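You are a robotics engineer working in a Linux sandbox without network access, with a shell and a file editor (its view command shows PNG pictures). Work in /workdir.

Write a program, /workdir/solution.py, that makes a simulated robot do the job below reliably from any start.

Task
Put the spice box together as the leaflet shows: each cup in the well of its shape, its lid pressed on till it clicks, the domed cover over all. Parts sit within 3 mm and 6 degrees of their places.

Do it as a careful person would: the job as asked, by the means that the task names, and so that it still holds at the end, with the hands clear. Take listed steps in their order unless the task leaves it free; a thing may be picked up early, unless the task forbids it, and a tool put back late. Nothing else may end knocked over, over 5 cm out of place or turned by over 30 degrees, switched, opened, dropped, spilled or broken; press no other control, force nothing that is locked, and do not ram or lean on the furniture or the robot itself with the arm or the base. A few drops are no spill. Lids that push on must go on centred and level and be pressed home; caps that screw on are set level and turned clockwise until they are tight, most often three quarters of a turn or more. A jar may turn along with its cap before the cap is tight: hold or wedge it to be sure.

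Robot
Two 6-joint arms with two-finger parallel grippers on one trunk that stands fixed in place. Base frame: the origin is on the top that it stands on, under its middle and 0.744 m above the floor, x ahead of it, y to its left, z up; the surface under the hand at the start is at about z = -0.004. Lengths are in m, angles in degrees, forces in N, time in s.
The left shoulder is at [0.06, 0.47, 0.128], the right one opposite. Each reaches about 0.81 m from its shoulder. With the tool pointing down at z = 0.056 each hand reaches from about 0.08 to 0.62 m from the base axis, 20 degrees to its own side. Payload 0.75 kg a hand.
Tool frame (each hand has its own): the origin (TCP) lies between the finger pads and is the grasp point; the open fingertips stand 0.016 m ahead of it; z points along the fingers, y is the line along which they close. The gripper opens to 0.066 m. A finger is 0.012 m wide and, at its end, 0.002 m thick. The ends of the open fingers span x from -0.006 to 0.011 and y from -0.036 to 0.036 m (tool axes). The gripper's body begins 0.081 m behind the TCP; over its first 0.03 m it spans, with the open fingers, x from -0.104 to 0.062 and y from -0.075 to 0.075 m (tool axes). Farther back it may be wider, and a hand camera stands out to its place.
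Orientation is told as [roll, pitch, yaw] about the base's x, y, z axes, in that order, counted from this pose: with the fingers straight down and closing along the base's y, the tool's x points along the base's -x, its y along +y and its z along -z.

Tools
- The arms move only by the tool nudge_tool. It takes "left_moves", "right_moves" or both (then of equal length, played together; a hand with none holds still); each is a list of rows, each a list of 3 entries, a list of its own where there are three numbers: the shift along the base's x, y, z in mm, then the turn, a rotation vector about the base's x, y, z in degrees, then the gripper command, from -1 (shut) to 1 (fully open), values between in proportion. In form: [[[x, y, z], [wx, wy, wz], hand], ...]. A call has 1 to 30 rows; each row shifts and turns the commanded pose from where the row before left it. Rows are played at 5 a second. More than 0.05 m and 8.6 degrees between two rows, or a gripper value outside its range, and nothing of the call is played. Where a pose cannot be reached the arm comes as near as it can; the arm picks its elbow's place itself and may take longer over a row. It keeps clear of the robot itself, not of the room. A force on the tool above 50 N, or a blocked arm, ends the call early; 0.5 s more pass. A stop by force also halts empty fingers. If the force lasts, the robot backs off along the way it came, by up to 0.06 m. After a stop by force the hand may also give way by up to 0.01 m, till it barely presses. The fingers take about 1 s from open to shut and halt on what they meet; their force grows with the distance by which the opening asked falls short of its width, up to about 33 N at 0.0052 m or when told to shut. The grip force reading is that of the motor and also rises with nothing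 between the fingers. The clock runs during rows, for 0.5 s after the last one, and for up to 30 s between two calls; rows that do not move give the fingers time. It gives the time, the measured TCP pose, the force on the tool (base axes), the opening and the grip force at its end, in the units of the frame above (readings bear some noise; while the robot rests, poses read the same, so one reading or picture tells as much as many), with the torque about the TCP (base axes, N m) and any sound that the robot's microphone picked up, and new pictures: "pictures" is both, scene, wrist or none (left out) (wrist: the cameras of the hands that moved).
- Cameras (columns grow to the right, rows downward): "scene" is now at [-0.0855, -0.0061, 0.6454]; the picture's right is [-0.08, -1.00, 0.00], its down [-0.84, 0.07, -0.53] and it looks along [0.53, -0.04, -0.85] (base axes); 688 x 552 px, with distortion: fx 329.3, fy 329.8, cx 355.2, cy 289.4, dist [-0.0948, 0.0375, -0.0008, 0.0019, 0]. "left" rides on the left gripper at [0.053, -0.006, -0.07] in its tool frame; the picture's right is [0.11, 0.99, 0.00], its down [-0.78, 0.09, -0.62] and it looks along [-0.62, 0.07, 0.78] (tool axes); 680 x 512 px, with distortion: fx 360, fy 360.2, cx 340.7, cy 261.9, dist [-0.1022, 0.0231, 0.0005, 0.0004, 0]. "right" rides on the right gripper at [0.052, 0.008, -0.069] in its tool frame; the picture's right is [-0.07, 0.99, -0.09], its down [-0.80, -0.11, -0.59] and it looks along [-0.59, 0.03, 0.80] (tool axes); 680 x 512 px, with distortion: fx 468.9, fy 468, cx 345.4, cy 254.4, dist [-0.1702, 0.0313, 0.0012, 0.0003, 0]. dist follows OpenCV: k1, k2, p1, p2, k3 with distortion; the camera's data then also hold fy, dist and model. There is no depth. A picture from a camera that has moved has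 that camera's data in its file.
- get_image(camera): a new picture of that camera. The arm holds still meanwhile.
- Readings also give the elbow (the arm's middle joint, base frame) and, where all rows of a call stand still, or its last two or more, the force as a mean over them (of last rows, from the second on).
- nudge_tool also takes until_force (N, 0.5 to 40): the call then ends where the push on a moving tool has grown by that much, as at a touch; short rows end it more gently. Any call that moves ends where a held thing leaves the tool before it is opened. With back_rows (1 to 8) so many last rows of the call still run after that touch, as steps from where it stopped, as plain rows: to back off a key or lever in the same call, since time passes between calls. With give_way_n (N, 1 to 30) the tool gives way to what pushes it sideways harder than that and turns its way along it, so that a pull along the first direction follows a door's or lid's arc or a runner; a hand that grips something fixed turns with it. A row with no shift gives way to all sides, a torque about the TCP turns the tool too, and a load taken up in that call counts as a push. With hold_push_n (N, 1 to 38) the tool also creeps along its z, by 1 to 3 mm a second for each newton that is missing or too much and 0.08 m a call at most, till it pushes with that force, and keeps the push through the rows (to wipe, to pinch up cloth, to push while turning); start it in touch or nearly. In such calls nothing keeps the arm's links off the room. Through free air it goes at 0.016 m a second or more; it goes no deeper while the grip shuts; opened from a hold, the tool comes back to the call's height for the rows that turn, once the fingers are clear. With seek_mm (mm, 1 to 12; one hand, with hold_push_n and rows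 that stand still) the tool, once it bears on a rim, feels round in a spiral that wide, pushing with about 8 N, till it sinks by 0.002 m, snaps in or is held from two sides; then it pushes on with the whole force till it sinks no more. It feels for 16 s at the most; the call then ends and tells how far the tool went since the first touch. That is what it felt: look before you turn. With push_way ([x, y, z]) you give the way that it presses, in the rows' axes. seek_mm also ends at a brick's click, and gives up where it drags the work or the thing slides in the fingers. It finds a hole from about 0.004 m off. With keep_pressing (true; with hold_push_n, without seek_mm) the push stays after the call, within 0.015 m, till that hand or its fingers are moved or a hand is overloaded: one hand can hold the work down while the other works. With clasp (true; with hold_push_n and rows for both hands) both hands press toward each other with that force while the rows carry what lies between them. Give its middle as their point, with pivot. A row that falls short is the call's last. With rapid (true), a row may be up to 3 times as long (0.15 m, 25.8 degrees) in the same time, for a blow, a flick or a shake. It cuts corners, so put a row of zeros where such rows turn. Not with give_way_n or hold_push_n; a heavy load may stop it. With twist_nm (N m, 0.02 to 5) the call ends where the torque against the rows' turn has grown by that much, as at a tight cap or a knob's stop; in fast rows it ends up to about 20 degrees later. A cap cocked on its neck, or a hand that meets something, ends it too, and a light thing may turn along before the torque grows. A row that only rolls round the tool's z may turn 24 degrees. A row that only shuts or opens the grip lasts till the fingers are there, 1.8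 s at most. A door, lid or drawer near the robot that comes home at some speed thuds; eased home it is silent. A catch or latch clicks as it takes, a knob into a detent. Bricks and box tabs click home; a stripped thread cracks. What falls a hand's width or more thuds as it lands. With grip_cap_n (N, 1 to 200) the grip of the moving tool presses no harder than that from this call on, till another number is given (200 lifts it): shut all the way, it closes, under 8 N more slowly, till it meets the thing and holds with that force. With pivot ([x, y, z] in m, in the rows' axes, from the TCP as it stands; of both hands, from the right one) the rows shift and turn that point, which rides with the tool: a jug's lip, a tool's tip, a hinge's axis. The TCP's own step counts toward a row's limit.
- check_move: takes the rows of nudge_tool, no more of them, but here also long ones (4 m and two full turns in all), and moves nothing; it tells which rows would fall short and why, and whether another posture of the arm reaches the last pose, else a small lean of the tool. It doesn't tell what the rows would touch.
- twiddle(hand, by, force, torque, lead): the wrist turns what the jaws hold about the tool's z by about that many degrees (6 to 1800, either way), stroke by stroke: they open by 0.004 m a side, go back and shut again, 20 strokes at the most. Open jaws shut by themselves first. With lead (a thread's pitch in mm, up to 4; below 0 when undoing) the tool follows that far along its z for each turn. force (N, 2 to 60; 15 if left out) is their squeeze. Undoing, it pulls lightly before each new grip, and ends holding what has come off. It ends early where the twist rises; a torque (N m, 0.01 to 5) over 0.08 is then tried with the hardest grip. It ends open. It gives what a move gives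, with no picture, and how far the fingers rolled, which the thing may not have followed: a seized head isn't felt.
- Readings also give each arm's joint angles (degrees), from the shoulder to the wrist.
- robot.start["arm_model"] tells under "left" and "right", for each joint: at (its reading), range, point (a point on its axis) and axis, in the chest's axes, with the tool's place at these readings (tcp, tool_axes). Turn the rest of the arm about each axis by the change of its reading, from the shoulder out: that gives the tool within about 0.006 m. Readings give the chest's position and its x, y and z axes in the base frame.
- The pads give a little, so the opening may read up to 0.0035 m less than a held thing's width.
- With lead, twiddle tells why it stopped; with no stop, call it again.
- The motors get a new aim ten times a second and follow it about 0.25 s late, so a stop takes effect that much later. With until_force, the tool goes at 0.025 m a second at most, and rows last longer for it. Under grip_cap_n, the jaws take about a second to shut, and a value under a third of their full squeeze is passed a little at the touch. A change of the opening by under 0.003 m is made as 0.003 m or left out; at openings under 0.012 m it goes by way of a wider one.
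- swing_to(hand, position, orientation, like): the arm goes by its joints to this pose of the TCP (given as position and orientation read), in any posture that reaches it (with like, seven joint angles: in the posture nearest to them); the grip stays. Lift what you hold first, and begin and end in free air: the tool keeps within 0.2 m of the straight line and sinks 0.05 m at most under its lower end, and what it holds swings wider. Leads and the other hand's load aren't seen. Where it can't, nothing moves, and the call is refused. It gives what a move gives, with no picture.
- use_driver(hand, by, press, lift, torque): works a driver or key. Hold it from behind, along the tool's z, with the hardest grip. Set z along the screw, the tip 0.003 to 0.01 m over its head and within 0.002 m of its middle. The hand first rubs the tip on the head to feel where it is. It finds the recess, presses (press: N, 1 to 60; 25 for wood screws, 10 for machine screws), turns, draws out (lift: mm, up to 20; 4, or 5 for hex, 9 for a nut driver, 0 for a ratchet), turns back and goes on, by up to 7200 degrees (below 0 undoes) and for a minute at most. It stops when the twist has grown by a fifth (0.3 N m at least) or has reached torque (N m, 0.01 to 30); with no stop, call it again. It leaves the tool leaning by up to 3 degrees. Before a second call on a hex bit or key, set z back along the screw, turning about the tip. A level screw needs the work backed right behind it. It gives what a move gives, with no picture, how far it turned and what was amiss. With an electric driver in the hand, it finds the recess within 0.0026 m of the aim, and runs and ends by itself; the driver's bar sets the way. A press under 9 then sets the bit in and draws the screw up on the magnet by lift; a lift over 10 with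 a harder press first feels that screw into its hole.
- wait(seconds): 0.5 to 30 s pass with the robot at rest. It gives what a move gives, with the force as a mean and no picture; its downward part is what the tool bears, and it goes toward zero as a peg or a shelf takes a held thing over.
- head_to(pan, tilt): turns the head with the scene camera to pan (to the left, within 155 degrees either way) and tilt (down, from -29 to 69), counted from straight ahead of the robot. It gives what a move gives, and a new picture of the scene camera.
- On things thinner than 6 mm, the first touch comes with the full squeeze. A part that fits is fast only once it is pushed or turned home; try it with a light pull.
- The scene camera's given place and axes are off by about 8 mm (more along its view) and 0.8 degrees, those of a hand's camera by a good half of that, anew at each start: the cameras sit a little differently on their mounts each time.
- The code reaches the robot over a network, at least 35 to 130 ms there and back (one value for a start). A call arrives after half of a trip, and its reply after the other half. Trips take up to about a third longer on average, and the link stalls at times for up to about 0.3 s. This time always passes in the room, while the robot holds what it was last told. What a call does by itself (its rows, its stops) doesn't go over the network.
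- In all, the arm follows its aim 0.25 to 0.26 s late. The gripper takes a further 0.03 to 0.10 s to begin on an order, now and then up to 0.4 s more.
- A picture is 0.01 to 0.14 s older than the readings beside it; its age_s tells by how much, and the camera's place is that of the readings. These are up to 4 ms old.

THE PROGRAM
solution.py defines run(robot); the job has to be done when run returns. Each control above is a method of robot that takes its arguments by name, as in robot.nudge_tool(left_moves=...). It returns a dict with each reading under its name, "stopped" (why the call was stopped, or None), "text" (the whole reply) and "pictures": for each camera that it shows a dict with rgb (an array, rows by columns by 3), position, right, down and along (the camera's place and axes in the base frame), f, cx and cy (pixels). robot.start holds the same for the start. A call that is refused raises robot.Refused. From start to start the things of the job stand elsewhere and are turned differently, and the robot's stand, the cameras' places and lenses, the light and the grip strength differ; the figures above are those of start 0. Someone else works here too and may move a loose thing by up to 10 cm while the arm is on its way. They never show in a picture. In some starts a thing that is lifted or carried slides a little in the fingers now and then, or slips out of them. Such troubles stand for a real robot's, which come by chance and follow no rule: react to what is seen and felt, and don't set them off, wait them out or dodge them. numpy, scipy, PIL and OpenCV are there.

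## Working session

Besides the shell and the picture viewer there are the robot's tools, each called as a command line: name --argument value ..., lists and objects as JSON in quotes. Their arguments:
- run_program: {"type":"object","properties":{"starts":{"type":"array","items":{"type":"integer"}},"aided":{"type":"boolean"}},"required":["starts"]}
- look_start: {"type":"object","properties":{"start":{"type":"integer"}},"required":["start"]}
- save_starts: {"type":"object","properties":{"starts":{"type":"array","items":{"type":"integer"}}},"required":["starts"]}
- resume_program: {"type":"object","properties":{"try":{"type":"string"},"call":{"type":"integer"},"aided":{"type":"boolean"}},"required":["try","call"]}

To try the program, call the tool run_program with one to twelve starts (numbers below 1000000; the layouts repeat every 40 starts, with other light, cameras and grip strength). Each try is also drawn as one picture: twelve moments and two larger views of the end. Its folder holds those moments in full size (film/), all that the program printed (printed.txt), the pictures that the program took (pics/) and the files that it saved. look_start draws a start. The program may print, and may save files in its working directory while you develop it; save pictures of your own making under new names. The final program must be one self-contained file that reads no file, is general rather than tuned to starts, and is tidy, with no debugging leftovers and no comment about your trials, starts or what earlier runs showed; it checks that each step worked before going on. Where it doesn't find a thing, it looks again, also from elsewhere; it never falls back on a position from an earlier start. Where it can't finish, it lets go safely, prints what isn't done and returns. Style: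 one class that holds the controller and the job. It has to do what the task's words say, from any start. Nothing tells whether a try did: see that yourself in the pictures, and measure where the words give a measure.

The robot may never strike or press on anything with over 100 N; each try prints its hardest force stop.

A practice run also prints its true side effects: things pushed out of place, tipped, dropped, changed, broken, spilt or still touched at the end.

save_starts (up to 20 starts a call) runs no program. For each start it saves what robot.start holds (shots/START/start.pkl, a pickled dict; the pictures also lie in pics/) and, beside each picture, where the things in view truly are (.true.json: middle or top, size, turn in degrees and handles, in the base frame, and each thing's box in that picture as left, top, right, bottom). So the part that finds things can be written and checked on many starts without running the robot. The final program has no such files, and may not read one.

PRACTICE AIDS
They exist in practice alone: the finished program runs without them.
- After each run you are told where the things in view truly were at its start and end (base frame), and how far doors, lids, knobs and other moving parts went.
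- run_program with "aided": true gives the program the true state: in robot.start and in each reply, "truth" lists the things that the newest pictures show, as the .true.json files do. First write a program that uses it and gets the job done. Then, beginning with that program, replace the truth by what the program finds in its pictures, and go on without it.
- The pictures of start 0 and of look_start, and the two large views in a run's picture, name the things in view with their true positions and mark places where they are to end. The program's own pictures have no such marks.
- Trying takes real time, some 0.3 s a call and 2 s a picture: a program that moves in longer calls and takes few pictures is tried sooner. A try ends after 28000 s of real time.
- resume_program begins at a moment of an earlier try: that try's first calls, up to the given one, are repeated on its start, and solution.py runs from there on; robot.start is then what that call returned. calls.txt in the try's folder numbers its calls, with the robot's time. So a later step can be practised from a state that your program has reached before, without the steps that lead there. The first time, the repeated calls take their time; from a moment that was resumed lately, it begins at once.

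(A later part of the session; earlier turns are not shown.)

```bash
cd /workdir; ls; wc -l src/*.py; cat src/1_head.py src/2_init.py
```

```text
__pycache__
dev
pics
runs
shots
solution.py
src
start0
  263 src/1_head.py
   51 src/2_init.py
   99 src/3_move.py
  130 src/4_plan.py
  201 src/5_see.py
  224 src/6_find.py
   86 src/7_choose.py
  241 src/8_job.py
 1295 total
"""Put the spice box together: cups into their wells, lids pressed on, the cover over all.

Lengths are in mm and angles in degrees. A pose is a 4x4 matrix, in the robot's base frame
unless said otherwise. A part's own frame has its origin under its middle and z up.
"""
import itertools
import math
import re
from collections import namedtuple
from types import SimpleNamespace

import cv2
import numpy as np
from numpy.linalg import inv, norm
from scipy.optimize import least_squares
from scipy.spatial import ConvexHull

# The arms: base yaw, shoulder, elbow, forearm roll, wrist pitch, wrist roll.
SHOULDERS = {"left": np.array([60., 470., 128.]), "right": np.array([60., -470., 128.])}
UPPER_ARM, FOREARM, HAND = 305.94, 300., 199.7
JOINT_MIN = np.array([-150., -70., 18., -110., 15., -168.])
JOINT_MAX = np.array([150., 78., 160., 110., 121., 168.])
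FRICTION = np.array([.28, .7, .42, .1, .12, .3])  # how far a joint trails its command
SOFTNESS = np.array([.6, .185, .215, 1.2, .9, 2.])  # how far it gives way per N m
PARKED = np.array([0., -25., 120., 0., 85., 0.])
DOWN = np.diag([-1., 1., -1., 1.])  # the tool with its fingers straight down
PINCH = np.array([4., 0., 9.])  # where the fingers hold a part, in the tool's frame
OPEN = 66.
HAND_BALLS = np.array(  # x, y, z, radius: the gripper's body, its camera and the wrist
    [(x, y, -97, 16) for x in (-90, -55, -20, 15, 50) for y in (-62, -31, 0, 31, 62)]
    + [(66, -14, -76, 22), (66, 14, -76, 22), (-95, 0, -135, 34), (0, 0, -140, 45),
       (0, 0, -200, 45)], float)
MAST = [(0, 0, 54, 44), (0, 0, 44, 56), (0, 0, 33, 100), (-5, 0, 20, 160), (-25, 0, 20, 240),
        (-50, 0, 22, 340), (-80, 0, 25, 900)]  # x, y, radius, top
ARM_FOOT = np.array([160., 372., 92.])  # the front, inner, upper corner of an arm's foot

# The parts at their usual size. A shape: half length, half width, corners, greatest radius,
# the turn that repeats it and the turn between two ways to grip it.
Shape = namedtuple("Shape", "length width corners radius repeat grip_step")
SHAPES = {"square": Shape(17.1, 17.1, 4, 23.2, 90, 90), "round": Shape(19.95, 19.95, 0, 20, 15, 15),
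          "oval": Shape(22.3, 15.6, 0, 22.3, 180, 90), "hexagonal": Shape(18.5, 18.5, 6, 21.3, 60, 60)}
WELLS = {"square": (1, 1, 0), "round": (-1, 1, 0), "oval": (1, -1, 45), "hexagonal": (-1, -1, 0)}
WELL_PITCH, WELL_PLAY, WELL_FLOOR = 32.3, .9, 5.
HEIGHTS = {"base": 16., "cup": 34.05, "lid": 19.7, "cover": 97.}
WALL, FLOOR, PLUG, PLATE = 1.2, 1.6, 4., 6.5  # a cup's wall and floor, a lid's plug and plate
BASE_PROFILE = [(77.8, 0.), (79.5, 1.5), (79.5, 6.9), (78.5, 8.8)]
PLATE_PROFILE = [(74.5, 8.8), (74.5, 16.)]
DOME_PROFILE = [(78., .5), (77.9, 43.8), (73.7, 51.2), (69.6, 55.6), (64., 59.6), (50., 63.5),
                (25., 68.5)]
COVER_KNOB = [(9.3, 79.6), (11.3, 82.1), (11.4, 92.1), (10.3, 94.8), (8.4, 96.6)]
LID_KNOB = [(5.9, 9.9), (6.8, 11.5), (6.8, 17.3), (6.3, 18.6), (5.2, 19.6)]

# How high a part is gripped, how far over its seat it is brought, how deep it goes in, and the
# forces in N with which the grip pushes it there.
Handling = namedtuple("Handling", "grip hover entry pushes")
HANDLING = {"cup": Handling(24., 46., 11., (11,)),
            "lid": Handling(15.5, 40., 4., (10, 17, 24, 30, 35, 38)),
            "cover": Handling(84., 62., 7.2, (10,))}
LEANS = np.array([0., -12., 12., -24., 24., -36., 36.])
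TURNS = np.arange(0, 360, 15)
DETOURS = [(0, 0), (100, 0), (100, .3), (150, 0), (150, .3), (100, .6), (150, .6), (200, 0),
           (200, .3), (200, .6), (150, 1), (200, 1), (260, .5)]  # height, how far drawn in
GAPE = 14.  # how much wider than a part the fingers open
RELAY_EFFORT = 4.  # what it counts to set a part down and take it anew
PLAIN, HOLE, FACE, RIM = range(4)  # edges: any, darker inside, redder inside, a thin bright bead
ROUND = np.arange(48) * np.pi / 24


class Trouble(Exception):
    """A step did not work out and has to be looked at again."""


def pose(shift=(0, 0, 0), turn=(0, 0, 0)):
    result = np.eye(4)
    result[:3, :3] = cv2.Rodrigues(np.radians(np.array(turn, float)))[0]
    result[:3, 3] = shift
    return result


def turn_of(frame):
    return np.degrees(cv2.Rodrigues(frame[:3, :3].copy())[0].ravel())


def yaw_of(frame):
    return math.degrees(math.atan2(frame[1, 0], frame[0, 0]))


def tilt_of(frame):
    return math.degrees(math.acos(np.clip(frame[2, 2], -1, 1)))


def apply(frame, points):
    return points @ frame[:3, :3].T + frame[:3, 3]


def raised(frame, height):
    return pose((0, 0, height)) @ frame


def spin(angle):
    return pose(turn=(0, 0, angle))


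def upright(frame):
    return pose(frame[:3, 3], (0, 0, yaw_of(frame)))


def between(start, end, share):
    result = pose(turn=turn_of(end @ inv(start)) * share) @ start
    result[:3, 3] = start[:3, 3] + (end[:3, 3] - start[:3, 3]) * share
    return result


def unit(vectors):
    return vectors / np.maximum(norm(vectors, axis=-1, keepdims=True), 1e-9)


def link_frames(shoulder, joints):
    """The frames at the six joints and, last, the tool's."""
    frames = [pose(shoulder, (0, 0, joints[0]))]
    for length, axis, angle in zip((0, UPPER_ARM, FOREARM, 0, 0), (1, 1, 2, 1, 2), joints[1:]):
        frames.append(frames[-1] @ pose((0, 0, length), np.eye(3)[axis] * angle))
    return frames + [frames[-1] @ pose((0, 0, HAND))]


def forward(shoulder, joints):
    return link_frames(shoulder, joints)[-1]


def inverse(shoulder, tool):
    """Joint angles for a tool pose; out of reach, the elbow comes out straight."""
    x, y, z = tool[:3, 3] - HAND * tool[:3, 2] - shoulder
    cosine = (x * x + y * y + z * z - UPPER_ARM ** 2 - FOREARM ** 2) / (2 * UPPER_ARM * FOREARM)
    elbow = math.acos(max(-1., min(1., cosine)))
    lean = math.atan2(FOREARM * math.sin(elbow), UPPER_ARM + FOREARM * math.cos(elbow))
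    arm = np.degrees([math.atan2(y, x), math.atan2(math.hypot(x, y), z) - lean, elbow])
    wrist = (pose(turn=(0, 0, arm[0])) @ pose(turn=(0, arm[1] + arm[2], 0))).T @ tool
    rolls = np.degrees([math.atan2(wrist[1, 2], wrist[0, 2]), math.atan2(wrist[2, 1], -wrist[2, 0])])
    return np.array([*arm, rolls[0], tilt_of(wrist), rolls[1]])


def sag(joints):
    """What has to be added to the joints' command to bear the arm's own weight."""
    upper, fore, roll, pitch = np.radians([joints[1], joints[1] + joints[2], joints[3], joints[4]])
    sin, cos = math.sin, math.cos
    out = sin(fore) * cos(pitch) + cos(fore) * sin(pitch) * cos(roll)
    return np.array([0, -.78 * sin(upper) - .5 * sin(fore) - .08 * out, -.6 * sin(fore) - .1 * out,
                     .69 * sin(fore) * sin(pitch) * sin(roll),
                     -.43 * (cos(fore) * sin(pitch) + sin(fore) * cos(pitch) * cos(roll)), 0])


def tool_at(place, yaw, lean, point=PINCH):
    """The tool pose that brings a point of the tool to a place; lean > 0 lowers the camera."""
    return pose(place, (0, 0, yaw)) @ pose(turn=(0, -lean, 0)) @ DOWN @ pose(-point)


def ring(radius, height):
    return np.c_[radius * np.cos(ROUND), radius * np.sin(ROUND), np.full(len(ROUND), height)]


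def outline(shape, height, grow=0.):
    """Points round an ellipse, or round a polygon with blunt corners and a flat toward y."""
    length, width, corners, radius, _, _ = SHAPES[shape]
    if not corners:
        return ring(1, height) * (length + grow, width + grow, 1)
    half = np.pi / corners
    off_flat = (ROUND - np.pi / 2 + half) % (2 * half) - half
    return ring(np.minimum((width + grow) / np.cos(off_flat), radius + grow), height)


def solid(*point_sets):
    """The convex body round some points: its corners and the planes of its faces."""
    hull = ConvexHull(np.vstack(point_sets))
    return SimpleNamespace(points=hull.points[hull.vertices],
                           planes=np.unique(hull.equations.round(4), axis=0))


def turned(profile):
    return solid(*(ring(*step) for step in profile))


def well_pose(shape, scale=1.):
    x, y, yaw = WELLS[shape]
    return pose(np.array([x * WELL_PITCH, y * WELL_PITCH, WELL_FLOOR]) * scale, (0, 0, yaw))


def make_part(kind, shape=None):
    """A part's model: convex solids, those whose outline shows, loops of edges, and its mouth."""
    top, mouth = HEIGHTS[kind], None
    if kind == "base":
        solids = [turned(BASE_PROFILE), turned(PLATE_PROFILE)]
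        outlined = [turned(BASE_PROFILE + PLATE_PROFILE)]
        loops = [(apply(well_pose(well), outline(well, top - WELL_FLOOR, WELL_PLAY)), HOLE)
                 for well in WELLS]
    elif kind == "cup":
        solids = outlined = [solid(outline(shape, 0), outline(shape, top))]
        mouth = solid(outline(shape, top - 1, -2 * WALL), outline(shape, top, -2 * WALL))
        loops = [(outline(shape, top - .25, -WALL / 2), RIM), (outline(shape, FLOOR, -WALL), PLAIN)]
    elif kind == "lid":
        solids = [solid(outline(shape, PLUG), outline(shape, PLATE)), turned(LID_KNOB)]
        outlined = solids[1:]
        loops = [(ring(*LID_KNOB[-1])[::2], PLAIN), (outline(shape, PLATE, .2), FACE)]
    else:
        solids = outlined = [turned(DOME_PROFILE), turned(COVER_KNOB)]
        loops = [(ring(*COVER_KNOB[-1]), PLAIN)]
    return SimpleNamespace(
        name=f"{shape} {kind}" if shape else kind, kind=kind, shape=shape, solids=solids,
        outlined=outlined, loops=loops, mouth=mouth, pose=None, seated=kind == "base",
        on_base=np.eye(4) if kind == "base" else None,
        repeat=360 if kind == "base" else SHAPES[shape or "round"].repeat)


FINGER = solid([(x, y, 16) for x in (-1, 9.5) for y in (0, 2.5)],
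               [(x, y, -42) for x in (-16, 20) for y in (0, 26)],
               [(x, y, -62) for x in (-22, 24) for y in (0, 36)])


def to_pixels(view, points):
    local = apply(inv(view.pose), points)
    depth = np.maximum(local[..., 2], 1.)
    x, y = local[..., 0] / depth, local[..., 1] / depth
    square = np.minimum(x * x + y * y, 3.)
    k1, k2, p1, p2, k3 = view.distortion
    radial = 1 + square * (k1 + square * (k2 + square * k3))
    bent = [x * radial + 2 * p1 * x * y + p2 * (square + 2 * x * x),
            y * radial + 2 * p2 * x * y + p1 * (square + 2 * y * y)]
    return np.stack(bent, -1) * view.focal + view.centre


def to_plane(view, pixels, offset, normal=(0, 0, 1)):
    """Where the rays through some pixels meet the plane normal . x = offset."""
    bent = ((np.asarray(pixels, float) - view.centre) / view.focal).reshape(-1, 1, 2)
    flat = cv2.undistortPoints(bent, np.eye(3), view.distortion)[:, 0]
    rays = np.c_[flat, np.ones(len(flat))] @ view.pose[:3, :3].T
    eye = view.pose[:3, 3]
    return eye + rays * ((offset - eye @ normal) / (rays @ normal))[:, None]


def sample(image, pixels):
    return cv2.remap(image, pixels.astype(np.float32), None, cv2.INTER_LINEAR)


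def hidden(points, eye, planes, grow):
    """Which points a convex solid, grown a little, hides from the eye (all in its frame)."""
    outside = points @ planes[:, :3].T + planes[:, 3] - grow
    slope = (eye - points) @ planes[:, :3].T + 1e-9
    crossing = -outside / slope
    enter = np.where(slope < 0, crossing, 0).max(1)
    leave = np.where(slope > 0, crossing, 1).min(1)
    return np.maximum(enter, 0) < np.minimum(leave, 1)


def silhouette(points, pixels, spacing):
    """Evenly spaced points, with their tangents, on the outline of a convex solid."""
    corners = points[cv2.convexHull(pixels.astype(np.float32), returnPoints=False).ravel()]
    sides = np.roll(corners, -1, 0) - corners
    begins = np.r_[0, np.cumsum(norm(sides, axis=1))]
    along = np.arange(spacing / 2, begins[-1], spacing)
    index = np.searchsorted(begins, along) - 1
    tangents = unit(sides[index])
    return corners[index] + tangents * (along - begins[index])[:, None], tangents


class SpiceBoxJob:
    """The controller and the job."""

    def __init__(self, robot):
        self.robot = robot
        self.reading = robot.start
        self.scale, self.table = 1., -4.
        self.head_error = np.eye(4)
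        self.base, self.cover = make_part("base"), make_part("cover")
        self.cups = {shape: make_part("cup", shape) for shape in SHAPES}
        self.lids = {shape: make_part("lid", shape) for shape in SHAPES}
        self.parts = [self.base, *self.cups.values(), *self.lids.values(), self.cover]
        self.leaflet = self.table_edges = self.grey = self.blue = None
        self.strays, self.base_is_rough, self.clicked = [], False, False
        self.arms = []
        for side, shoulder in SHOULDERS.items():
            arm = SimpleNamespace(side=side, shoulder=shoulder, offsets=np.zeros(6),
                                  mount_error=np.eye(4), grip=1., held=None, in_hand=None,
                                  bias=np.zeros(6), force=np.zeros(3), refused=[])
            arm.command = self.joints(arm)
            camera = self.camera_pose(robot.start["pictures"][side])
            arm.mount = inv(self.read_pose(arm)) @ camera
            self.arms.append(arm)

    # ---- Readings

    def read_pose(self, arm):
        roll, pitch, yaw = self.reading[arm.side + "_orientation"]
        place = np.array(self.reading[arm.side + "_position"]) * 1000
        return pose(place, (0, 0, yaw)) @ pose(turn=(0, pitch, 0)) @ pose(turn=(roll, 0, 0)) @ DOWN

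    def joints(self, arm):
        """The true joint angles: those read, corrected by the calibration."""
        return inverse(SHOULDERS[arm.side], self.read_pose(arm)) + arm.offsets

    def tool(self, arm):
        return forward(arm.shoulder, self.joints(arm))

    def opening(self, arm):
        return self.reading[arm.side + "_grip_width"] * 1000

    def holder(self, part):
        return next((arm for arm in self.arms if arm.held is part), None)

    @staticmethod
    def camera_pose(picture):
        left, _, right = np.linalg.svd(np.array([picture[k] for k in ("right", "down", "along")]).T)
        result = pose(np.array(picture["position"]) * 1000)
        result[:3, :3] = left @ right
        return result
```

```bash
cd /workdir; cat src/3_move.py src/4_plan.py
```

```text
    # ---- Moving

    @staticmethod
    def steps(arm, commands):
        """The tool's shift and turn from each joint command to the next."""
        tools = [forward(SHOULDERS[arm.side], command) for command in (arm.command, *commands)]
        return [((b - a)[:3, 3], turn_of(b @ inv(a))) for a, b in zip(tools, tools[1:])]

    def play(self, arm, commands):
        """Send a list of joint commands as rows of shifts and turns, and listen for a click."""
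        rows = []
        for shift, turn in self.steps(arm, commands):
            count = 1 + int(max(norm(shift) / 48, norm(turn) / 8.3))
            rows += [[(shift / count).tolist(), (turn / count).tolist(), arm.grip]] * count
        arm.command, fell_short = commands[-1], False
        for first in range(0, len(rows), 30):
            self.reading = self.robot.nudge_tool(**{arm.side + "_moves": rows[first:first + 30]})
            self.clicked |= bool(re.search("heard:.*(snap|click)", self.reading["text"]))
            fell_short |= "out of reach" in self.reading["text"]
            if self.reading["stopped"]:
                arm.command, arm.force = self.joints(arm) - arm.offsets, np.zeros(3)
                raise Trouble(self.reading["stopped"])
        if fell_short:
            arm.command = self.joints(arm) - arm.offsets + sag(self.joints(arm))

    def follow(self, arm, path, forces=None):
        """Go through true joint angles, leading the soft joints by their sag and friction.

        forces: for each of them, the force in N with which the fingers are to press.
        """
        last = self.joints(arm)
        lead = np.clip(arm.command + arm.offsets - last - sag(last) - arm.bias, -FRICTION, FRICTION)
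        commands = []
        for joints, force in zip(path, forces or np.zeros((len(path), 3))):
            moving = abs(joints - last) > .06
            lead = np.where(moving, np.sign(joints - last) * FRICTION, lead)
            last = np.where(moving, joints, last)
            *frames, tool = link_frames(arm.shoulder, joints)
            torques = [np.cross(frame[:3, axis], apply(tool, PINCH) - frame[:3, 3]) @ force / 1000
                       for frame, axis in zip(frames, (2, 1, 1, 2, 1, 2))]
            commands.append(joints - arm.offsets + sag(joints) + arm.bias + lead + SOFTNESS * torques)
            arm.force = force
        self.play(arm, commands + commands[-1:])

    def line(self, arm, start, goal, step):
        """Joint angles along a straight line of the tool."""
        length = max(norm(goal[:3, 3] - start[:3, 3]), 3 * norm(turn_of(goal @ inv(start))))
        shares = np.linspace(0, 1, 2 + int(length / step))[1:]
        return [inverse(arm.shoulder, between(start, goal, share)) for share in shares]

    def slide(self, arm, goal, step=8.):
        self.follow(arm, self.line(arm, self.tool(arm), goal, step))

    def settle(self, arm, goal, sideways=.7, upward=2., tries=4):
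        """Go straight to a pose in free air and correct until the readings are close to it."""
        for _ in range(tries):
            self.slide(arm, goal, 5.)
            miss = apply(self.tool(arm), PINCH) - apply(goal, PINCH)
            if norm(miss[:2]) < sideways and abs(miss[2]) < upward:
                return
            arm.bias += .4 * np.clip(inverse(arm.shoulder, goal) - self.joints(arm), -.5, .5)
        if norm(miss) > 7:
            raise Trouble(f"the {arm.side} hand does not get where it should")

    def set_grip(self, arm, opening):
        arm.grip = float(np.clip((opening - 33) / 33, -1, 1))
        self.play(arm, [arm.command] * 3)

    def travel(self, arm, goal):
        """Go to a tool pose round the things in the way, with the other arm parked."""
        self.withdraw(but=arm)
        arm.bias = np.zeros(6)
        self.follow(arm, self.route(arm, goal))

    def withdraw(self, but=None):
        """Park the arms."""
        for arm in self.arms:
            if arm is not but and abs(self.joints(arm) - PARKED).max() > 8:
                arm.bias = np.zeros(6)
                self.follow(arm, self.route(arm, forward(arm.shoulder, PARKED)))
                self.synchronise(arm)

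    def synchronise(self, arm):
        """Make the robot's commanded pose equal to the one tracked here."""
        tool = forward(SHOULDERS[arm.side], arm.command)
        turn = tool @ DOWN
        angles = np.degrees([math.atan2(turn[2, 1], turn[2, 2]), -math.asin(turn[2, 0])])
        self.reading = self.robot.swing_to(
            hand=arm.side, position=(tool[:3, 3] / 1000).tolist(),
            orientation=[*angles.tolist(), yaw_of(turn)],
            like=list(self.reading[arm.side + "_joint angles"]))

    def fold_arms(self):
        """Draw both hands straight back toward their shoulders and out of the scene's view."""
        for arm in sorted(self.arms, key=lambda arm: -self.joints(arm)[2]):
            start = self.joints(arm)
            self.follow(arm, self.sweep(arm, [start, np.r_[start[0], PARKED[1:5], start[5]], PARKED]))
            self.synchronise(arm)

    # ---- Planning

    def posts(self, skip=()):
        """What stands on the table, as upright cylinders: x, y, radius, top."""
        found = MAST + [(*spot[:2], 30, self.table + 45) for spot in self.strays]
        held = [arm.held for arm in self.arms]
        for part in self.parts:
            if part.pose is None or any(part is other for other in (*skip, *held)):
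                continue
            steps = {"base": [(81, 16)], "cup": [(23, 35)], "lid": [(23, 6), (7, 20)],
                     "cover": [(80, 56), (62, 70), (13, 97)]}[part.kind]
            found += [(*part.pose[:2, 3], radius * self.scale, part.pose[2, 3] + top * self.scale)
                      for radius, top in steps]
        return np.array(found, float)

    def room(self, balls, posts):
        """The least distance of some balls from posts, the arms' feet, leaflet and wall."""
        aside = norm(balls[:, None, :2] - posts[:, :2], axis=2) - posts[:, 2]
        off_foot = (np.c_[balls[:, 0], abs(balls[:, 1]), balls[:, 2]] - ARM_FOOT) * (1, -1, 1)
        gaps = [np.maximum(aside, balls[:, 2:3] - posts[:, 3]).min(1),
                norm(np.maximum(off_foot, 0), axis=1) + np.minimum(off_foot.max(1), 0)]
        gaps += [-(balls[:, :2] @ edge[:2] + edge[2]) for edge in self.table_edges if edge[0] > .8]
        if self.leaflet:
            x, y, z = apply(inv(self.leaflet.pose), balls[:, :3]).T
            gaps.append(np.maximum.reduce([-x, abs(y) - self.leaflet.half, z - 310]))
        return (np.min(gaps, 0) - balls[:, 3]).min()

    def clearance(self, arm, joints, posts, finger_posts, opening=OPEN):
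        """The room round the arm's body and round its fingers."""
        frames = link_frames(arm.shoulder, joints)
        tool = frames[-1]
        forearm = np.linspace(frames[2][:3, 3], frames[3][:3, 3], 5)
        hand = np.c_[apply(tool, HAND_BALLS[:, :3]), HAND_BALLS[:, 3]]
        body = np.vstack([hand, np.c_[forearm, np.full(5, 40.)]])
        motors = np.array([[*(arm.shoulder + y * frames[0][:3, 1])[:2], 32, 200] for y in (-28, 0, 28)])
        fingers = np.array([(x, sign * (opening / 2 + radius), z, radius) for sign in (1, -1)
                            for x, z, radius in ((0, 14, 2), (8, 14, 2), (3, 0, 5), (3, -18, 10),
                                                 (2, -45, 18))], float)
        fingers[:, :3] = apply(tool, fingers[:, :3])
        return (min(self.room(body, posts), self.room(hand, motors),
                    (body[:, 2] - body[:, 3]).min() - self.table),
                self.room(fingers, finger_posts))

    def effort(self, arm, tool, posts, finger_posts, opening=OPEN, finger_room=2.):
        """How awkward a tool pose is for an arm; infinite if it is out of reach or too tight."""
        joints = inverse(arm.shoulder, tool)
        limit = np.minimum(joints - JOINT_MIN, JOINT_MAX - joints)
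        if limit.min() < 3 or any(abs(joints - posture).max() < 4 for posture in arm.refused):
            return math.inf
        body, fingers = self.clearance(arm, joints, posts, finger_posts, opening)
        if body < 8 or fingers < finger_room:
            return math.inf
        strains = np.r_[(35 - body) / 12, (finger_room + 6 - fingers) / 5, (20 - limit) / 12,
                        abs(joints[5]) / 250, abs(joints - arm.command)[[0, 5]] / (90, 250)]
        return (np.maximum(strains, 0) ** 2).sum()

    def vet(self, arm, tool):
        """Ask the robot whether it would go to a tool pose, and remember a refusal."""
        self.withdraw(but=arm)
        joints = inverse(arm.shoulder, tool)
        folded = np.r_[joints[0], PARKED[1:3], joints[3:]]
        commands = np.vstack([np.linspace(a, b, 5)[1:] for a, b in (
            (arm.command, folded), (folded, joints - arm.offsets + sag(joints)))])
        rows = [[shift.tolist(), turn.tolist(), arm.grip] for shift, turn in self.steps(arm, commands)]
        short = re.search(r"fall short: row ([\d, ]+)",
                          self.robot.check_move(**{arm.side + "_moves": rows})["text"])
        if short and str(len(rows)) in re.findall(r"\d+", short[1]):
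            arm.refused.append(joints)
            return False
        return True

    def sweep(self, arm, corners):
        """Joint angles, a row apart, through some postures, with a gentle start and stop."""
        dense = np.vstack([np.linspace(a, b, 8) for a, b in zip(corners, corners[1:])])
        tools = [forward(arm.shoulder, joints) for joints in dense]
        rows = np.cumsum([0] + [max(norm(b[:3, 3] - a[:3, 3]) / 34, norm(turn_of(b @ inv(a))) / 7)
                                for a, b in zip(tools, tools[1:])])
        index = np.arange(int(rows[-1]) + 4)
        pace = np.cumsum(np.minimum(1, np.minimum(index + 1, index[::-1] + 1) / 4))
        return np.array([np.interp(pace / pace[-1] * rows[-1], rows, joint) for joint in dense.T]).T

    def route(self, arm, goal):
        """The shortest way with room, among ways that rise and draw in by various amounts."""
        posts = self.posts()

        def room(joints):
            least = min(self.clearance(arm, joints, posts, posts, self.opening(arm)))
            if arm.held:
                frame = forward(arm.shoulder, joints) @ arm.in_hand
                points = apply(frame, arm.held.solids[0].points * self.scale)
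                least = min(least, self.room(np.c_[points, np.zeros(len(points))], posts),
                            points[:, 2].min() - self.table)
            return min(least, forward(arm.shoulder, joints)[2, 3] - 18 - self.table)

        def detour(tool, height, share):
            result = tool.copy()
            out = tool[:2, 3] - arm.shoulder[:2]
            result[:2, 3] = arm.shoulder[:2] + out + (unit(out) * 290 - out) * share
            result[2, 3] = max(tool[2, 3], self.table + height)
            return np.clip(inverse(arm.shoulder, result), lowest, highest)

        start = self.tool(arm)
        first, last = inverse(arm.shoulder, start), inverse(arm.shoulder, goal)
        lowest, highest = np.min([JOINT_MIN, first, last], 0), np.max([JOINT_MAX, first, last], 0)
        best, best_margin = None, -math.inf
        for height, share in DETOURS:
            path = self.sweep(arm, [first, detour(start, height, share),
                                    detour(goal, height, share), last])
            rooms, index = np.array([room(joints) for joints in path]), np.arange(len(path))
            near_ends = np.minimum(room(first) + index / 2, room(last) + index[::-1] / 2) - 3
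            margin = (rooms - np.minimum(near_ends + index * index[::-1] / len(path), 22)).min()
            if margin > best_margin and (rooms > np.minimum(near_ends, 7)).all():
                best, best_margin = path, margin
            if margin >= 0:
                break
        if best is None:
            raise Trouble(f"no free way for the {arm.side} arm")
        return best

    def viewpoints(self, arm, point, distances, leans):
        """Tool poses from which an arm's camera sees a point clear of the fingers, easiest first."""
        posts, found = self.posts(), []
        eye = (arm.mount @ arm.mount_error)[:3, 3]
        for yaw, lean, distance in itertools.product(range(0, 360, 20), leans, distances):
            tool = tool_at(point, yaw, lean, eye + distance * unit(np.array([-.45, 0, 1])))
            effort = self.effort(arm, tool, posts, posts, finger_room=22.)
            if effort < 4:
                found.append((effort + abs(lean - leans[0]) / 20 + distance / distances[0], tool))
        return sorted(found, key=lambda entry: entry[0])
```

```bash
cd /workdir; cat src/5_see.py src/6_find.py
```

```text
    # ---- Seeing

    def picture(self, arm=None):
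        """A new picture of an arm's camera, or of the scene camera."""
        name = arm.side if arm else "scene"
        data = self.robot.get_image(camera=name)["pictures"][name]
        view = SimpleNamespace(
            arm=arm, told=self.camera_pose(data), distortion=np.array(data["dist"], float),
            focal=np.array([data["f"], data["fy"]]), centre=np.array([data["cx"], data["cy"]]),
            image=cv2.GaussianBlur(data["rgb"].astype(np.float32), (0, 0), .7))
        if arm:
            view.joints, view.opening = self.joints(arm) - arm.offsets, self.opening(arm)
            view.told = inv(self.read_pose(arm)) @ view.told
        self.place_camera(view)
        for holder in self.arms:
            if holder.held:
                holder.held.pose = self.tool(holder) @ holder.in_hand
        return view

    def place_camera(self, view):
        arm = view.arm
        if arm:
            view.tool = forward(arm.shoulder, view.joints + arm.offsets)
            view.pose = view.tool @ view.told @ arm.mount_error
        else:
            view.pose = view.told @ self.head_error

    def screens(self, view, part, frame):
        """The solids that may hide a part which lies at frame: (pose, scale, solid) each."""
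        found = []
        if view.arm:
            for sign in (1, -1):
                finger = pose((0, sign * view.opening / 2, 0)) @ np.diag([1, sign, 1, 1])
                found.append((view.tool @ finger, 1., FINGER))
        for other in self.parts:
            joined = part.on_base is not None and other.on_base is not None
            place = frame @ inv(part.on_base) @ other.on_base if joined else other.pose
            if other is not part and place is not None and norm((place - frame)[:2, 3]) < 200:
                found += [(place, self.scale, body) for body in other.solids]
        return found

    def own_edges(self, view, part, frame):
        """The edge points of a part that a view shows, their tangents and their kinds."""
        placed, eye = frame @ np.diag([self.scale] * 3 + [1]), view.pose[:3, 3]
        top, pieces = HEIGHTS[part.kind], []
        for body in part.outlined:
            points, tangents = silhouette(body.points, to_pixels(view, apply(placed, body.points)),
                                          1. + np.ptp(body.points[:, 0]) / 40)
            plain = points[:, 2] < (top - 4 if part.mouth else math.inf)
            pieces.append((points[plain], tangents[plain], PLAIN))
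        for loop, kind in part.loops:
            step = np.roll(loop, -1, 0) - loop
            pieces += [(loop + share * step, unit(step), kind)
                       for share in ((.25, .75) if kind in (FACE, RIM) else (.5,))]
        points, tangents = (np.vstack([piece[k] for piece in pieces]) for k in (0, 1))
        kinds = np.concatenate([np.full(len(piece[0]), piece[2]) for piece in pieces])
        pixels, own_eye = to_pixels(view, apply(placed, points)), apply(inv(placed), eye)
        shown = ~np.any([hidden(points, own_eye, body.planes, -.3) for body in part.solids], 0)
        exits = points  # where the lines of sight leave the part
        if part.mouth:
            inside = hidden(points, own_eye, part.mouth.planes, 0)
            shown |= inside | (kinds == RIM)
            sights = own_eye - points
            exits = points + sights * (inside * (top - points[:, 2]) / sights[:, 2])[:, None]
        shown &= ((pixels > 6) & (pixels < np.array(view.image.shape[1::-1]) - 7)).all(1)
        for place, scale, body in self.screens(view, part, frame):
            local = inv(place) @ placed
            shown[shown] = ~hidden(apply(local, exits[shown]) / scale, apply(local, own_eye) / scale,
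                                   body.planes, .6)
        return points[shown], tangents[shown], kinds[shown]

    def model_edges(self, view, part, frame):
        """A part's own edges; the base's come with those of all that is seated on it."""
        if part is not self.base:
            return self.own_edges(view, part, frame)
        pieces = []
        for other in self.parts:
            if other.seated:
                points, tangents, kinds = self.own_edges(view, other, frame @ other.on_base)
                pieces.append((apply(other.on_base, points * self.scale) / self.scale,
                               tangents @ other.on_base[:3, :3].T, kinds))
        return [np.concatenate(column) for column in zip(*pieces)]

    def project_edges(self, view, frame, points, tangents):
        """The pixels of edge points, and the normals there (outward for a loop seen from above)."""
        pixels = to_pixels(view, apply(frame, points * self.scale))
        along = unit(to_pixels(view, apply(frame, (points + .1 * tangents) * self.scale)) - pixels)
        return pixels, np.c_[-along[:, 1], along[:, 0]]

    @staticmethod
    def nearest_edges(view, pixels, normals, kinds, reach, bead):
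        """How far along each normal the likeliest edge lies, and whether there is one.

        reach is how far off an edge is likely to be and bead how wide a rim looks, in pixels.
        """
        steps = np.arange(-2.5 * reach - 6, 2.5 * reach + 6.1, .5)
        line = pixels[:, None] + steps[:, None] * normals[:, None]
        aside = np.c_[normals[:, 1], -normals[:, 0]][:, None]
        colour = sum(sample(view.image, line + k * aside) for k in (-1.5, 0, 1.5)) / 3
        change = (colour[:, 4:] - colour[:, :-4]) / (colour.mean((1, 2), keepdims=True) + 100)
        size, rise, kinds = norm(change, axis=2), change.mean(2), kinds[:, None]
        pair = sum(np.roll(.2 * np.tanh((3 * size + 3 * sign * rise)), sign * round(max(bead, 2.5)), 1)
                   for sign in (1, -1))
        strength = np.select([kinds == HOLE, kinds == RIM], [1.5 * change[..., 1], .75 * pair], size)
        before, here, after = strength[:, :-2], strength[:, 1:-1], strength[:, 2:]
        steps = steps[3:-3]
        peak = (here > before) & (here >= after) & (here > .045) & (abs(steps) < 2.5 * reach + 1.1)
        merit = peak * np.minimum(here, .3) * np.exp(-.5 * (steps / (reach + .5)) ** 2)
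        merit[(kinds == FACE) & (change[:, 1:-1, 0] > -.04)] *= .3
        best = np.arange(len(pixels)), merit.argmax(1)
        bend = np.minimum(before[best] - 2 * here[best] + after[best], -1e-6)
        fine = np.clip(.25 * (before[best] - after[best]) / bend, -.5, .5)
        bloom = np.clip(1.5 * rise * (kinds != RIM), -.4, .4)  # bright spills into dark
        return steps[best[1]] + fine + bloom[:, 1:-1][best], merit[best] > 0

    def fit(self, view, part, guess, spread, reach=5.):
        """Pull a part's model onto a picture's edges. spread: the guess's doubt in its own axes.

        The result's quality is the share of the model's visible edges that the picture has.
        """
        middle = pose((0, 0, HEIGHTS[part.kind] * .8))

        def moved(change):
            return guess @ middle @ pose(change[:3], change[3:]) @ inv(middle)

        bead = WALL * view.focal[0] / norm((guess @ middle - view.pose)[:3, 3])
        spread = np.array(spread) * (1, 1, 1, 1, 1, 1 if part.repeat > 15 else .02)
        change, prior = np.zeros(6), np.diag(1 / spread ** 2)
        for width in np.r_[np.geomspace(reach, 1., 7), 1., 1.]:
            frame = moved(change)
            points, tangents, kinds = self.model_edges(view, part, frame)
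            if len(points) < 12:
                return SimpleNamespace(part=part, pose=guess, quality=0., count=0)
            pixels, normals = self.project_edges(view, frame, points, tangents)
            miss, found = self.nearest_edges(view, pixels, normals, kinds, width, bead)
            slopes = np.array([
                ((to_pixels(view, apply(moved(change + step), points * self.scale)) - pixels)
                 * normals).sum(1) for step in np.eye(6) * .01]) / .01
            update = np.zeros(6)
            for _ in range(3):
                weighted = slopes * found / (width ** 2 + 2 * (miss - update @ slopes) ** 2)
                update = np.linalg.solve(weighted @ slopes.T + prior, weighted @ miss - prior @ change)
            change += update
        good = found & (abs(miss - update @ slopes) < 1.3)
        return SimpleNamespace(part=part, view=view, pose=moved(change), quality=good.mean(),
                               count=good.sum(), points=points[good], normals=normals[good],
                               pixels=(pixels + miss[:, None] * normals)[good])

    def search(self, view, part, guess, radius, swing=0.):
        """The best match of a part's edges among shifts and turns in the plane it stands on."""
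        step = 2. if part.shape else 3.
        zoom = view.focal[0] / norm(guess[:3, 3] - view.pose[:3, 3])
        dx, dy = (cv2.Sobel(view.image, -1, *order, scale=.25)
                  / (view.image.mean(2, keepdims=True) + 100) for order in ((1, 0), (0, 1)))
        energy = (dx * dx + dy * dy).sum(2, keepdims=True) + .1 ** 2
        field = np.dstack([(dx * dx - dy * dy).sum(2), 2 * (dx * dy).sum(2)]) / energy
        field = cv2.GaussianBlur(field, (0, 0), max(.7, .6 * step * zoom))
        line = np.arange(-(radius // step), radius // step + 1) * step
        shifts = np.array([(x, y, 0) for x in line for y in line if math.hypot(x, y) <= radius])
        turns = np.linspace(-swing, swing, 1 + 2 * int(swing / (6 if part.shape else 3)))
        best, best_score = guess, -1.
        for angle in turns if len(turns) > 1 else [0]:
            frame = guess @ pose(turn=(0, 0, angle))
            points, tangents, _ = self.model_edges(view, part, frame)
            if len(points) < 12:
                continue
            x, y = self.project_edges(view, frame, points, tangents)[1].T
            pixels = to_pixels(view, apply(frame, points * self.scale + shifts[:, None]))
            scores = (sample(field, pixels) * np.c_[x * x - y * y, 2 * x * y]).sum(2).mean(1)
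            if scores.max() > best_score:
                best, best_score = frame @ pose(shifts[scores.argmax()]), scores.max()
        return best

    def adjust(self, fits):
        """Calibrate joints, cameras, the parts' size and the table's height on fits of the base.

        Returns each fit's remaining error in pixels.
        """
        spread = np.r_[np.tile([1.5, 1., 1., 3., 3., 3., 6., 6., 6., .4, .4, .4, 2., 2., 2.], 2),
                       8., 8., 12., .8, .8, .8, .04, 8.]

        def misses(values):
            known = values[:38] * spread
            for arm, own in zip(self.arms, known[:30].reshape(2, 15)):
                arm.offsets, arm.mount_error = own[:6], pose(own[6:9], own[9:12])
                arm.shoulder = SHOULDERS[arm.side] + own[12:]
            self.head_error = pose(known[30:33], known[33:36])
            self.scale, self.table = 1 + known[36], known[37] - 4
            self.base.pose = pose((*values[38:40], self.table), (0, 0, values[40]))
            found = []
            for fit in fits:
                self.place_camera(fit.view)
                pixels = to_pixels(fit.view, apply(self.base.pose, fit.points * self.scale))
                found.append(((pixels - fit.pixels) * fit.normals).sum(1))
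            return found

        first = np.r_[np.zeros(38), fits[0].pose[:2, 3], yaw_of(fits[0].pose)]
        solved = least_squares(lambda values: np.r_[np.concatenate(misses(values)) / 4, values[:38]],
                               first, max_nfev=12)
        return [np.sqrt(np.mean(miss ** 2)) for miss in misses(solved.x)]

    # ---- Finding things

    @staticmethod
    def warmth(view):
        """Positive on brass and copper, negative on the blue table, near zero on grey."""
        return (view.image[..., 0] - view.image[..., 2]) / (view.image.sum(2) + 20)

    @staticmethod
    def patches(mask):
        """The pixels of each connected patch of a mask, largest first."""
        _, labels, stats, _ = cv2.connectedComponentsWithStats(mask.astype(np.uint8))
        order = 1 + np.argsort(-stats[1:, cv2.CC_STAT_AREA])
        return [np.argwhere(labels == k)[:, ::-1] for k in order if stats[k, cv2.CC_STAT_AREA] > 14]

    @staticmethod
    def hull_mask(view, pixels):
        mask = np.zeros(view.image.shape[:2], np.uint8)
        return cv2.fillConvexPoly(mask, cv2.convexHull(pixels.astype(np.int32)), 1) > 0

    def find_table(self):
        """Find the table's outline and the leaflet that leans back on it."""
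        view = self.picture()
        warmth = self.warmth(view)
        middle = np.mgrid[80:350:10, -300:300:10, 0:1].reshape(3, -1).T
        blue = np.percentile(sample(warmth, to_pixels(view, middle)[None]), 40)
        whiteness = view.image.min(2)
        self.grey = np.median(warmth[(whiteness > np.percentile(whiteness, 97))])
        self.blue = .6 * blue + .4 * self.grey
        cloth = cv2.morphologyEx((warmth < self.blue).astype(np.uint8), cv2.MORPH_OPEN, np.ones((5, 5)))
        pixels = self.patches(cloth)[0]
        on_table = self.hull_mask(view, pixels)
        rim = cv2.approxPolyDP(cv2.convexHull(pixels.astype(np.int32)), 5, True)[:, 0]
        self.table_edges = ConvexHull(to_plane(view, rim, self.table)[:, :2]).equations
        paper = on_table & (abs(warmth - self.grey) < .04)
        paper &= whiteness > .78 * np.percentile(whiteness[paper], 99)
        pixels = self.patches(cv2.morphologyEx(paper.astype(np.uint8), cv2.MORPH_CLOSE,
                                               np.ones((5, 5))))[0]
        rim = cv2.approxPolyDP(cv2.convexHull(pixels.astype(np.int32)), 2, True)[:, 0]
        corners = to_plane(view, rim, self.table)
        sides = np.roll(corners, -1, 0) - corners
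        front = np.argmax(sides[:, 1])
        yaw = math.degrees(math.atan2(-sides[front, 0], sides[front, 1]))
        face = pose(corners[front], (0, 0, yaw)) @ pose((-8, 0, 0), (0, 19, 0))
        on_face = to_plane(view, rim, face[:3, 0] @ face[:3, 3], face[:3, 0])
        across = apply(inv(face), on_face)[:, 1]
        self.leaflet = SimpleNamespace(pose=face @ pose((0, (across.max() + across.min()) / 2, 0)),
                                       half=np.ptp(across) / 2 + 10)

    def brass_patches(self, view):
        """The pixels of each brass or copper patch on the table that is no known part."""
        known = np.zeros(view.image.shape[:2], np.uint8)
        for part in self.parts:
            if part.pose is not None:
                points = apply(part.pose, np.vstack([body.points for body in part.solids]) * self.scale)
                if apply(inv(view.pose), points)[:, 2].min() > 30:
                    known |= self.hull_mask(view, to_pixels(view, points))
        brass = (self.warmth(view) > self.grey + .07) & (cv2.dilate(known, np.ones((9, 9))) == 0)
        pixels = np.argwhere(brass)[:, ::-1]
        if len(pixels):
            points = to_plane(view, pixels, self.table + 15)
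            face = self.leaflet.pose
            crossing = apply(inv(face), to_plane(view, pixels, face[:3, 0] @ face[:3, 3], face[:3, 0]))
            printed = (apply(inv(face), points)[:, 0] > 0) & (abs(crossing[:, 1]) < self.leaflet.half)
            brass[brass] = ~printed & self.on_table(points, 12)
        return self.patches(brass)

    def on_table(self, points, margin):
        return (points[:, :2] @ self.table_edges[:, :2].T + self.table_edges[:, 2]).max(1) < -margin

    def watch(self, view):
        """Forget the place of each standing part where a scene picture shows bare table."""
        bare = (self.warmth(view) < self.blue).astype(np.float32)
        for part in self.parts:
            standing = part is self.base or (part.on_base is None and not self.holder(part))
            if standing and part.pose is not None:
                points = part.solids[0].points
                inner = (points + points.mean(0)) / 2 if part.shape else points * (.8, .8, 1)
                pixels = to_pixels(view, apply(part.pose, inner * self.scale))
                if sample(bare, pixels[None]).mean() > (.7 if part.shape else .2):
                    self.set_pose(part, None)

    def scan(self):
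        """Find the base and the cover in the scene, and list the other patches as strays."""
        view = self.picture()
        self.watch(view)
        for part, swing in ((self.base, 180), (self.cover, 0)):
            if part.pose is None:
                fits = []
                for pixels in self.brass_patches(view):
                    points = to_plane(view, pixels, self.table + .45 * HEIGHTS[part.kind])[:, :2]
                    if np.ptp(points, axis=0).min() > 90:
                        guess = self.search(view, part, pose((*points.mean(0), self.table)), 36, swing)
                        fits.append(self.fit(view, part, guess, (9, 9, 4, .5, .5, 5), 2.))
                best = max(fits, key=lambda fit: fit.quality, default=None)
                if best and best.quality > (.7 if swing else .5):
                    self.set_pose(part, pose((*best.pose[:2, 3], self.table), (0, 0, yaw_of(best.pose))))
                    self.base_is_rough |= part is self.base
        self.strays = [to_plane(view, pixels, self.table + 15).mean(0)
                       for pixels in self.brass_patches(view)]
        return view

    def set_pose(self, part, frame):
        """Note where a part stands, or None if it is lost; what is on the base goes along."""
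        part.pose = None if frame is None else upright(frame)
        for other in self.parts[1:]:
            if other.on_base is not None and part is self.base:
                other.pose = None if frame is None else part.pose @ other.on_base

    def calibration_views(self, arm):
        """Fits of the base from postures that differ as much as the room allows."""
        top = apply(self.base.pose, np.array([0, 0, HEIGHTS["base"]]))
        tools = [tool for _, tool in self.viewpoints(arm, top, (185, 250), (0, -18, 15, -36, 28))]
        if len(tools) < 6:
            raise Trouble(f"the {arm.side} hand has no view of the base")
        postures = np.array([inverse(arm.shoulder, tool) for tool in tools])
        chosen = [0]
        while len(chosen) < min(9, len(tools)):
            apart = norm((postures[:, None] - postures[chosen]) * (2, 2, 2, 2, 2, .6), axis=2)
            chosen.append(apart.min(1).argmax())
        fits = []
        for index in sorted(chosen, key=lambda index: postures[index, 5]):
            self.travel(arm, tools[index])
            view = self.picture(arm)
            guess = self.search(view, self.base, self.base.pose, 42, 6)
            fit = self.fit(view, self.base, guess, (20, 20, 15, 6, 6, 6), 10.)
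            if fit.quality > .8 and fit.count > 90:
                fits.append(fit)
        return fits

    def calibrate(self):
        """Learn how arms and cameras differ from their readings, with the base as the gauge."""
        for _ in range(4):
            self.base.pose = self.cover.pose = None
            view = self.scan()
            if self.base.pose is None:
                continue
            fits = [self.fit(view, self.base, self.base.pose, (9, 9, 9, 1, 1, 5), 2.)]
            for arm in self.arms:
                fits += self.calibration_views(arm)
                self.withdraw()
            again = self.fit(self.picture(), self.base, fits[0].pose, (9, 9, 1, .2, .2, 5), 2.)
            if again.quality > .7 and norm((again.pose - fits[0].pose)[:2, 3]) < 2 and len(fits) > 12:
                errors = self.adjust(fits)
                self.adjust([fit for fit, error in zip(fits, errors) if error < 3 * np.median(errors)])
                self.cover.pose, self.base_is_rough = None, False
                return
        raise Trouble("the base cannot be measured")

    def look_at(self, point, distances, choice=0):
        """A picture of a point by the free hand that gets there most easily."""
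        options = [(effort, arm, tool) for arm in self.arms if not arm.held
                   for effort, tool in self.viewpoints(arm, point, distances, (-10, 5, -25, 20))]
        if not options:
            return None
        options.sort(key=lambda option: option[0])
        _, arm, tool = options[min(choice, len(options) - 1)]
        self.travel(arm, tool)
        return self.picture(arm)

    def identify(self, view, spot):
        """Tell which of the missing cups and lids stands near a spot."""
        fits = []
        for part in self.parts:
            if part.shape and part.pose is None:
                guess = self.search(view, part, pose((*spot[:2], self.table)), 24,
                                    part.repeat / 2 if part.repeat > 15 else 0)
                fits.append(self.fit(view, part, guess, (4, 4, 1.5, .5, .5, 6), 4.))
        best = max(fits, key=lambda fit: fit.quality * (fit.count > 70), default=None)
        if best and best.quality > .75 and best.count > 70:
            self.set_pose(best.part, best.pose)

    def find_missing(self):
        """Look for all parts whose place is not known, again and from elsewhere if need be."""
        def missing():
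            return any(part.pose is None for part in self.parts)

        for attempt in range(4):
            if not missing():
                break
            self.withdraw()
            self.scan()
            for spot in sorted(self.strays, key=lambda spot: spot[1]):
                view = missing() and self.look_at(spot, (165, 220), 5 * attempt)
                if view:
                    self.identify(view, spot)
        if not missing():
            self.strays = []
        if self.base_is_rough and self.base.pose is not None:
            view = self.look_at(self.base.pose[:3, 3], (200, 250))
            self.track(view, self.base, 24)
            self.base_is_rough = False

    def track(self, view, part, radius):
        """Measure a standing part anew, which must be within a radius of where it was."""
        guess = self.search(view, part, part.pose, radius) if radius > 3 else part.pose
        fit = self.fit(view, part, guess, (radius / 3, radius / 3, .7, .2, .2, 3))
        if fit.quality < .55 or fit.count < 30:
            self.set_pose(part, None)
            raise Trouble(f"the {part.name} is not where it was")
        self.set_pose(part, fit.pose)

    def track_seated(self, view, part):
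        """Measure where a part sits within the play of its seat."""
        guess = raised(part.pose, (self.seat_of(part) - part.pose)[2, 3])
        fit = self.fit(view, part, guess, (.5, .5, .15, .3, .3, 1. if part.repeat > 15 else .1), 3.)
        part.pose = fit.pose if fit.quality > .6 and fit.count > 40 else guess
        part.on_base = inv(self.base.pose) @ part.pose

    def track_held(self, view):
        """Measure how a part sits in the fingers, also after it has slid."""
        arm, part = view.arm, view.arm.held
        spread = (2, 2, 2, 4, 4, 5)
        best = self.fit(view, part, part.pose, spread, 8.)
        if best.quality < .78:
            pinch, wanted = view.tool @ pose(PINCH), best.quality + .05
            for aside, down, tilt in itertools.product((0, -4, 4), (0, 4, 8), (0, -15, 15)):
                guess = pinch @ pose((aside, 0, down), (0, tilt, 0)) @ inv(pinch) @ part.pose
                fit = self.fit(view, part, guess, 2 * np.array(spread), 14.)
                if fit.quality > max(wanted, best.quality):
                    best = fit
        if best.quality < .55:
            raise Trouble(f"the {part.name} does not show in the fingers")
        part.pose, arm.in_hand = best.pose, inv(view.tool) @ best.pose
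```

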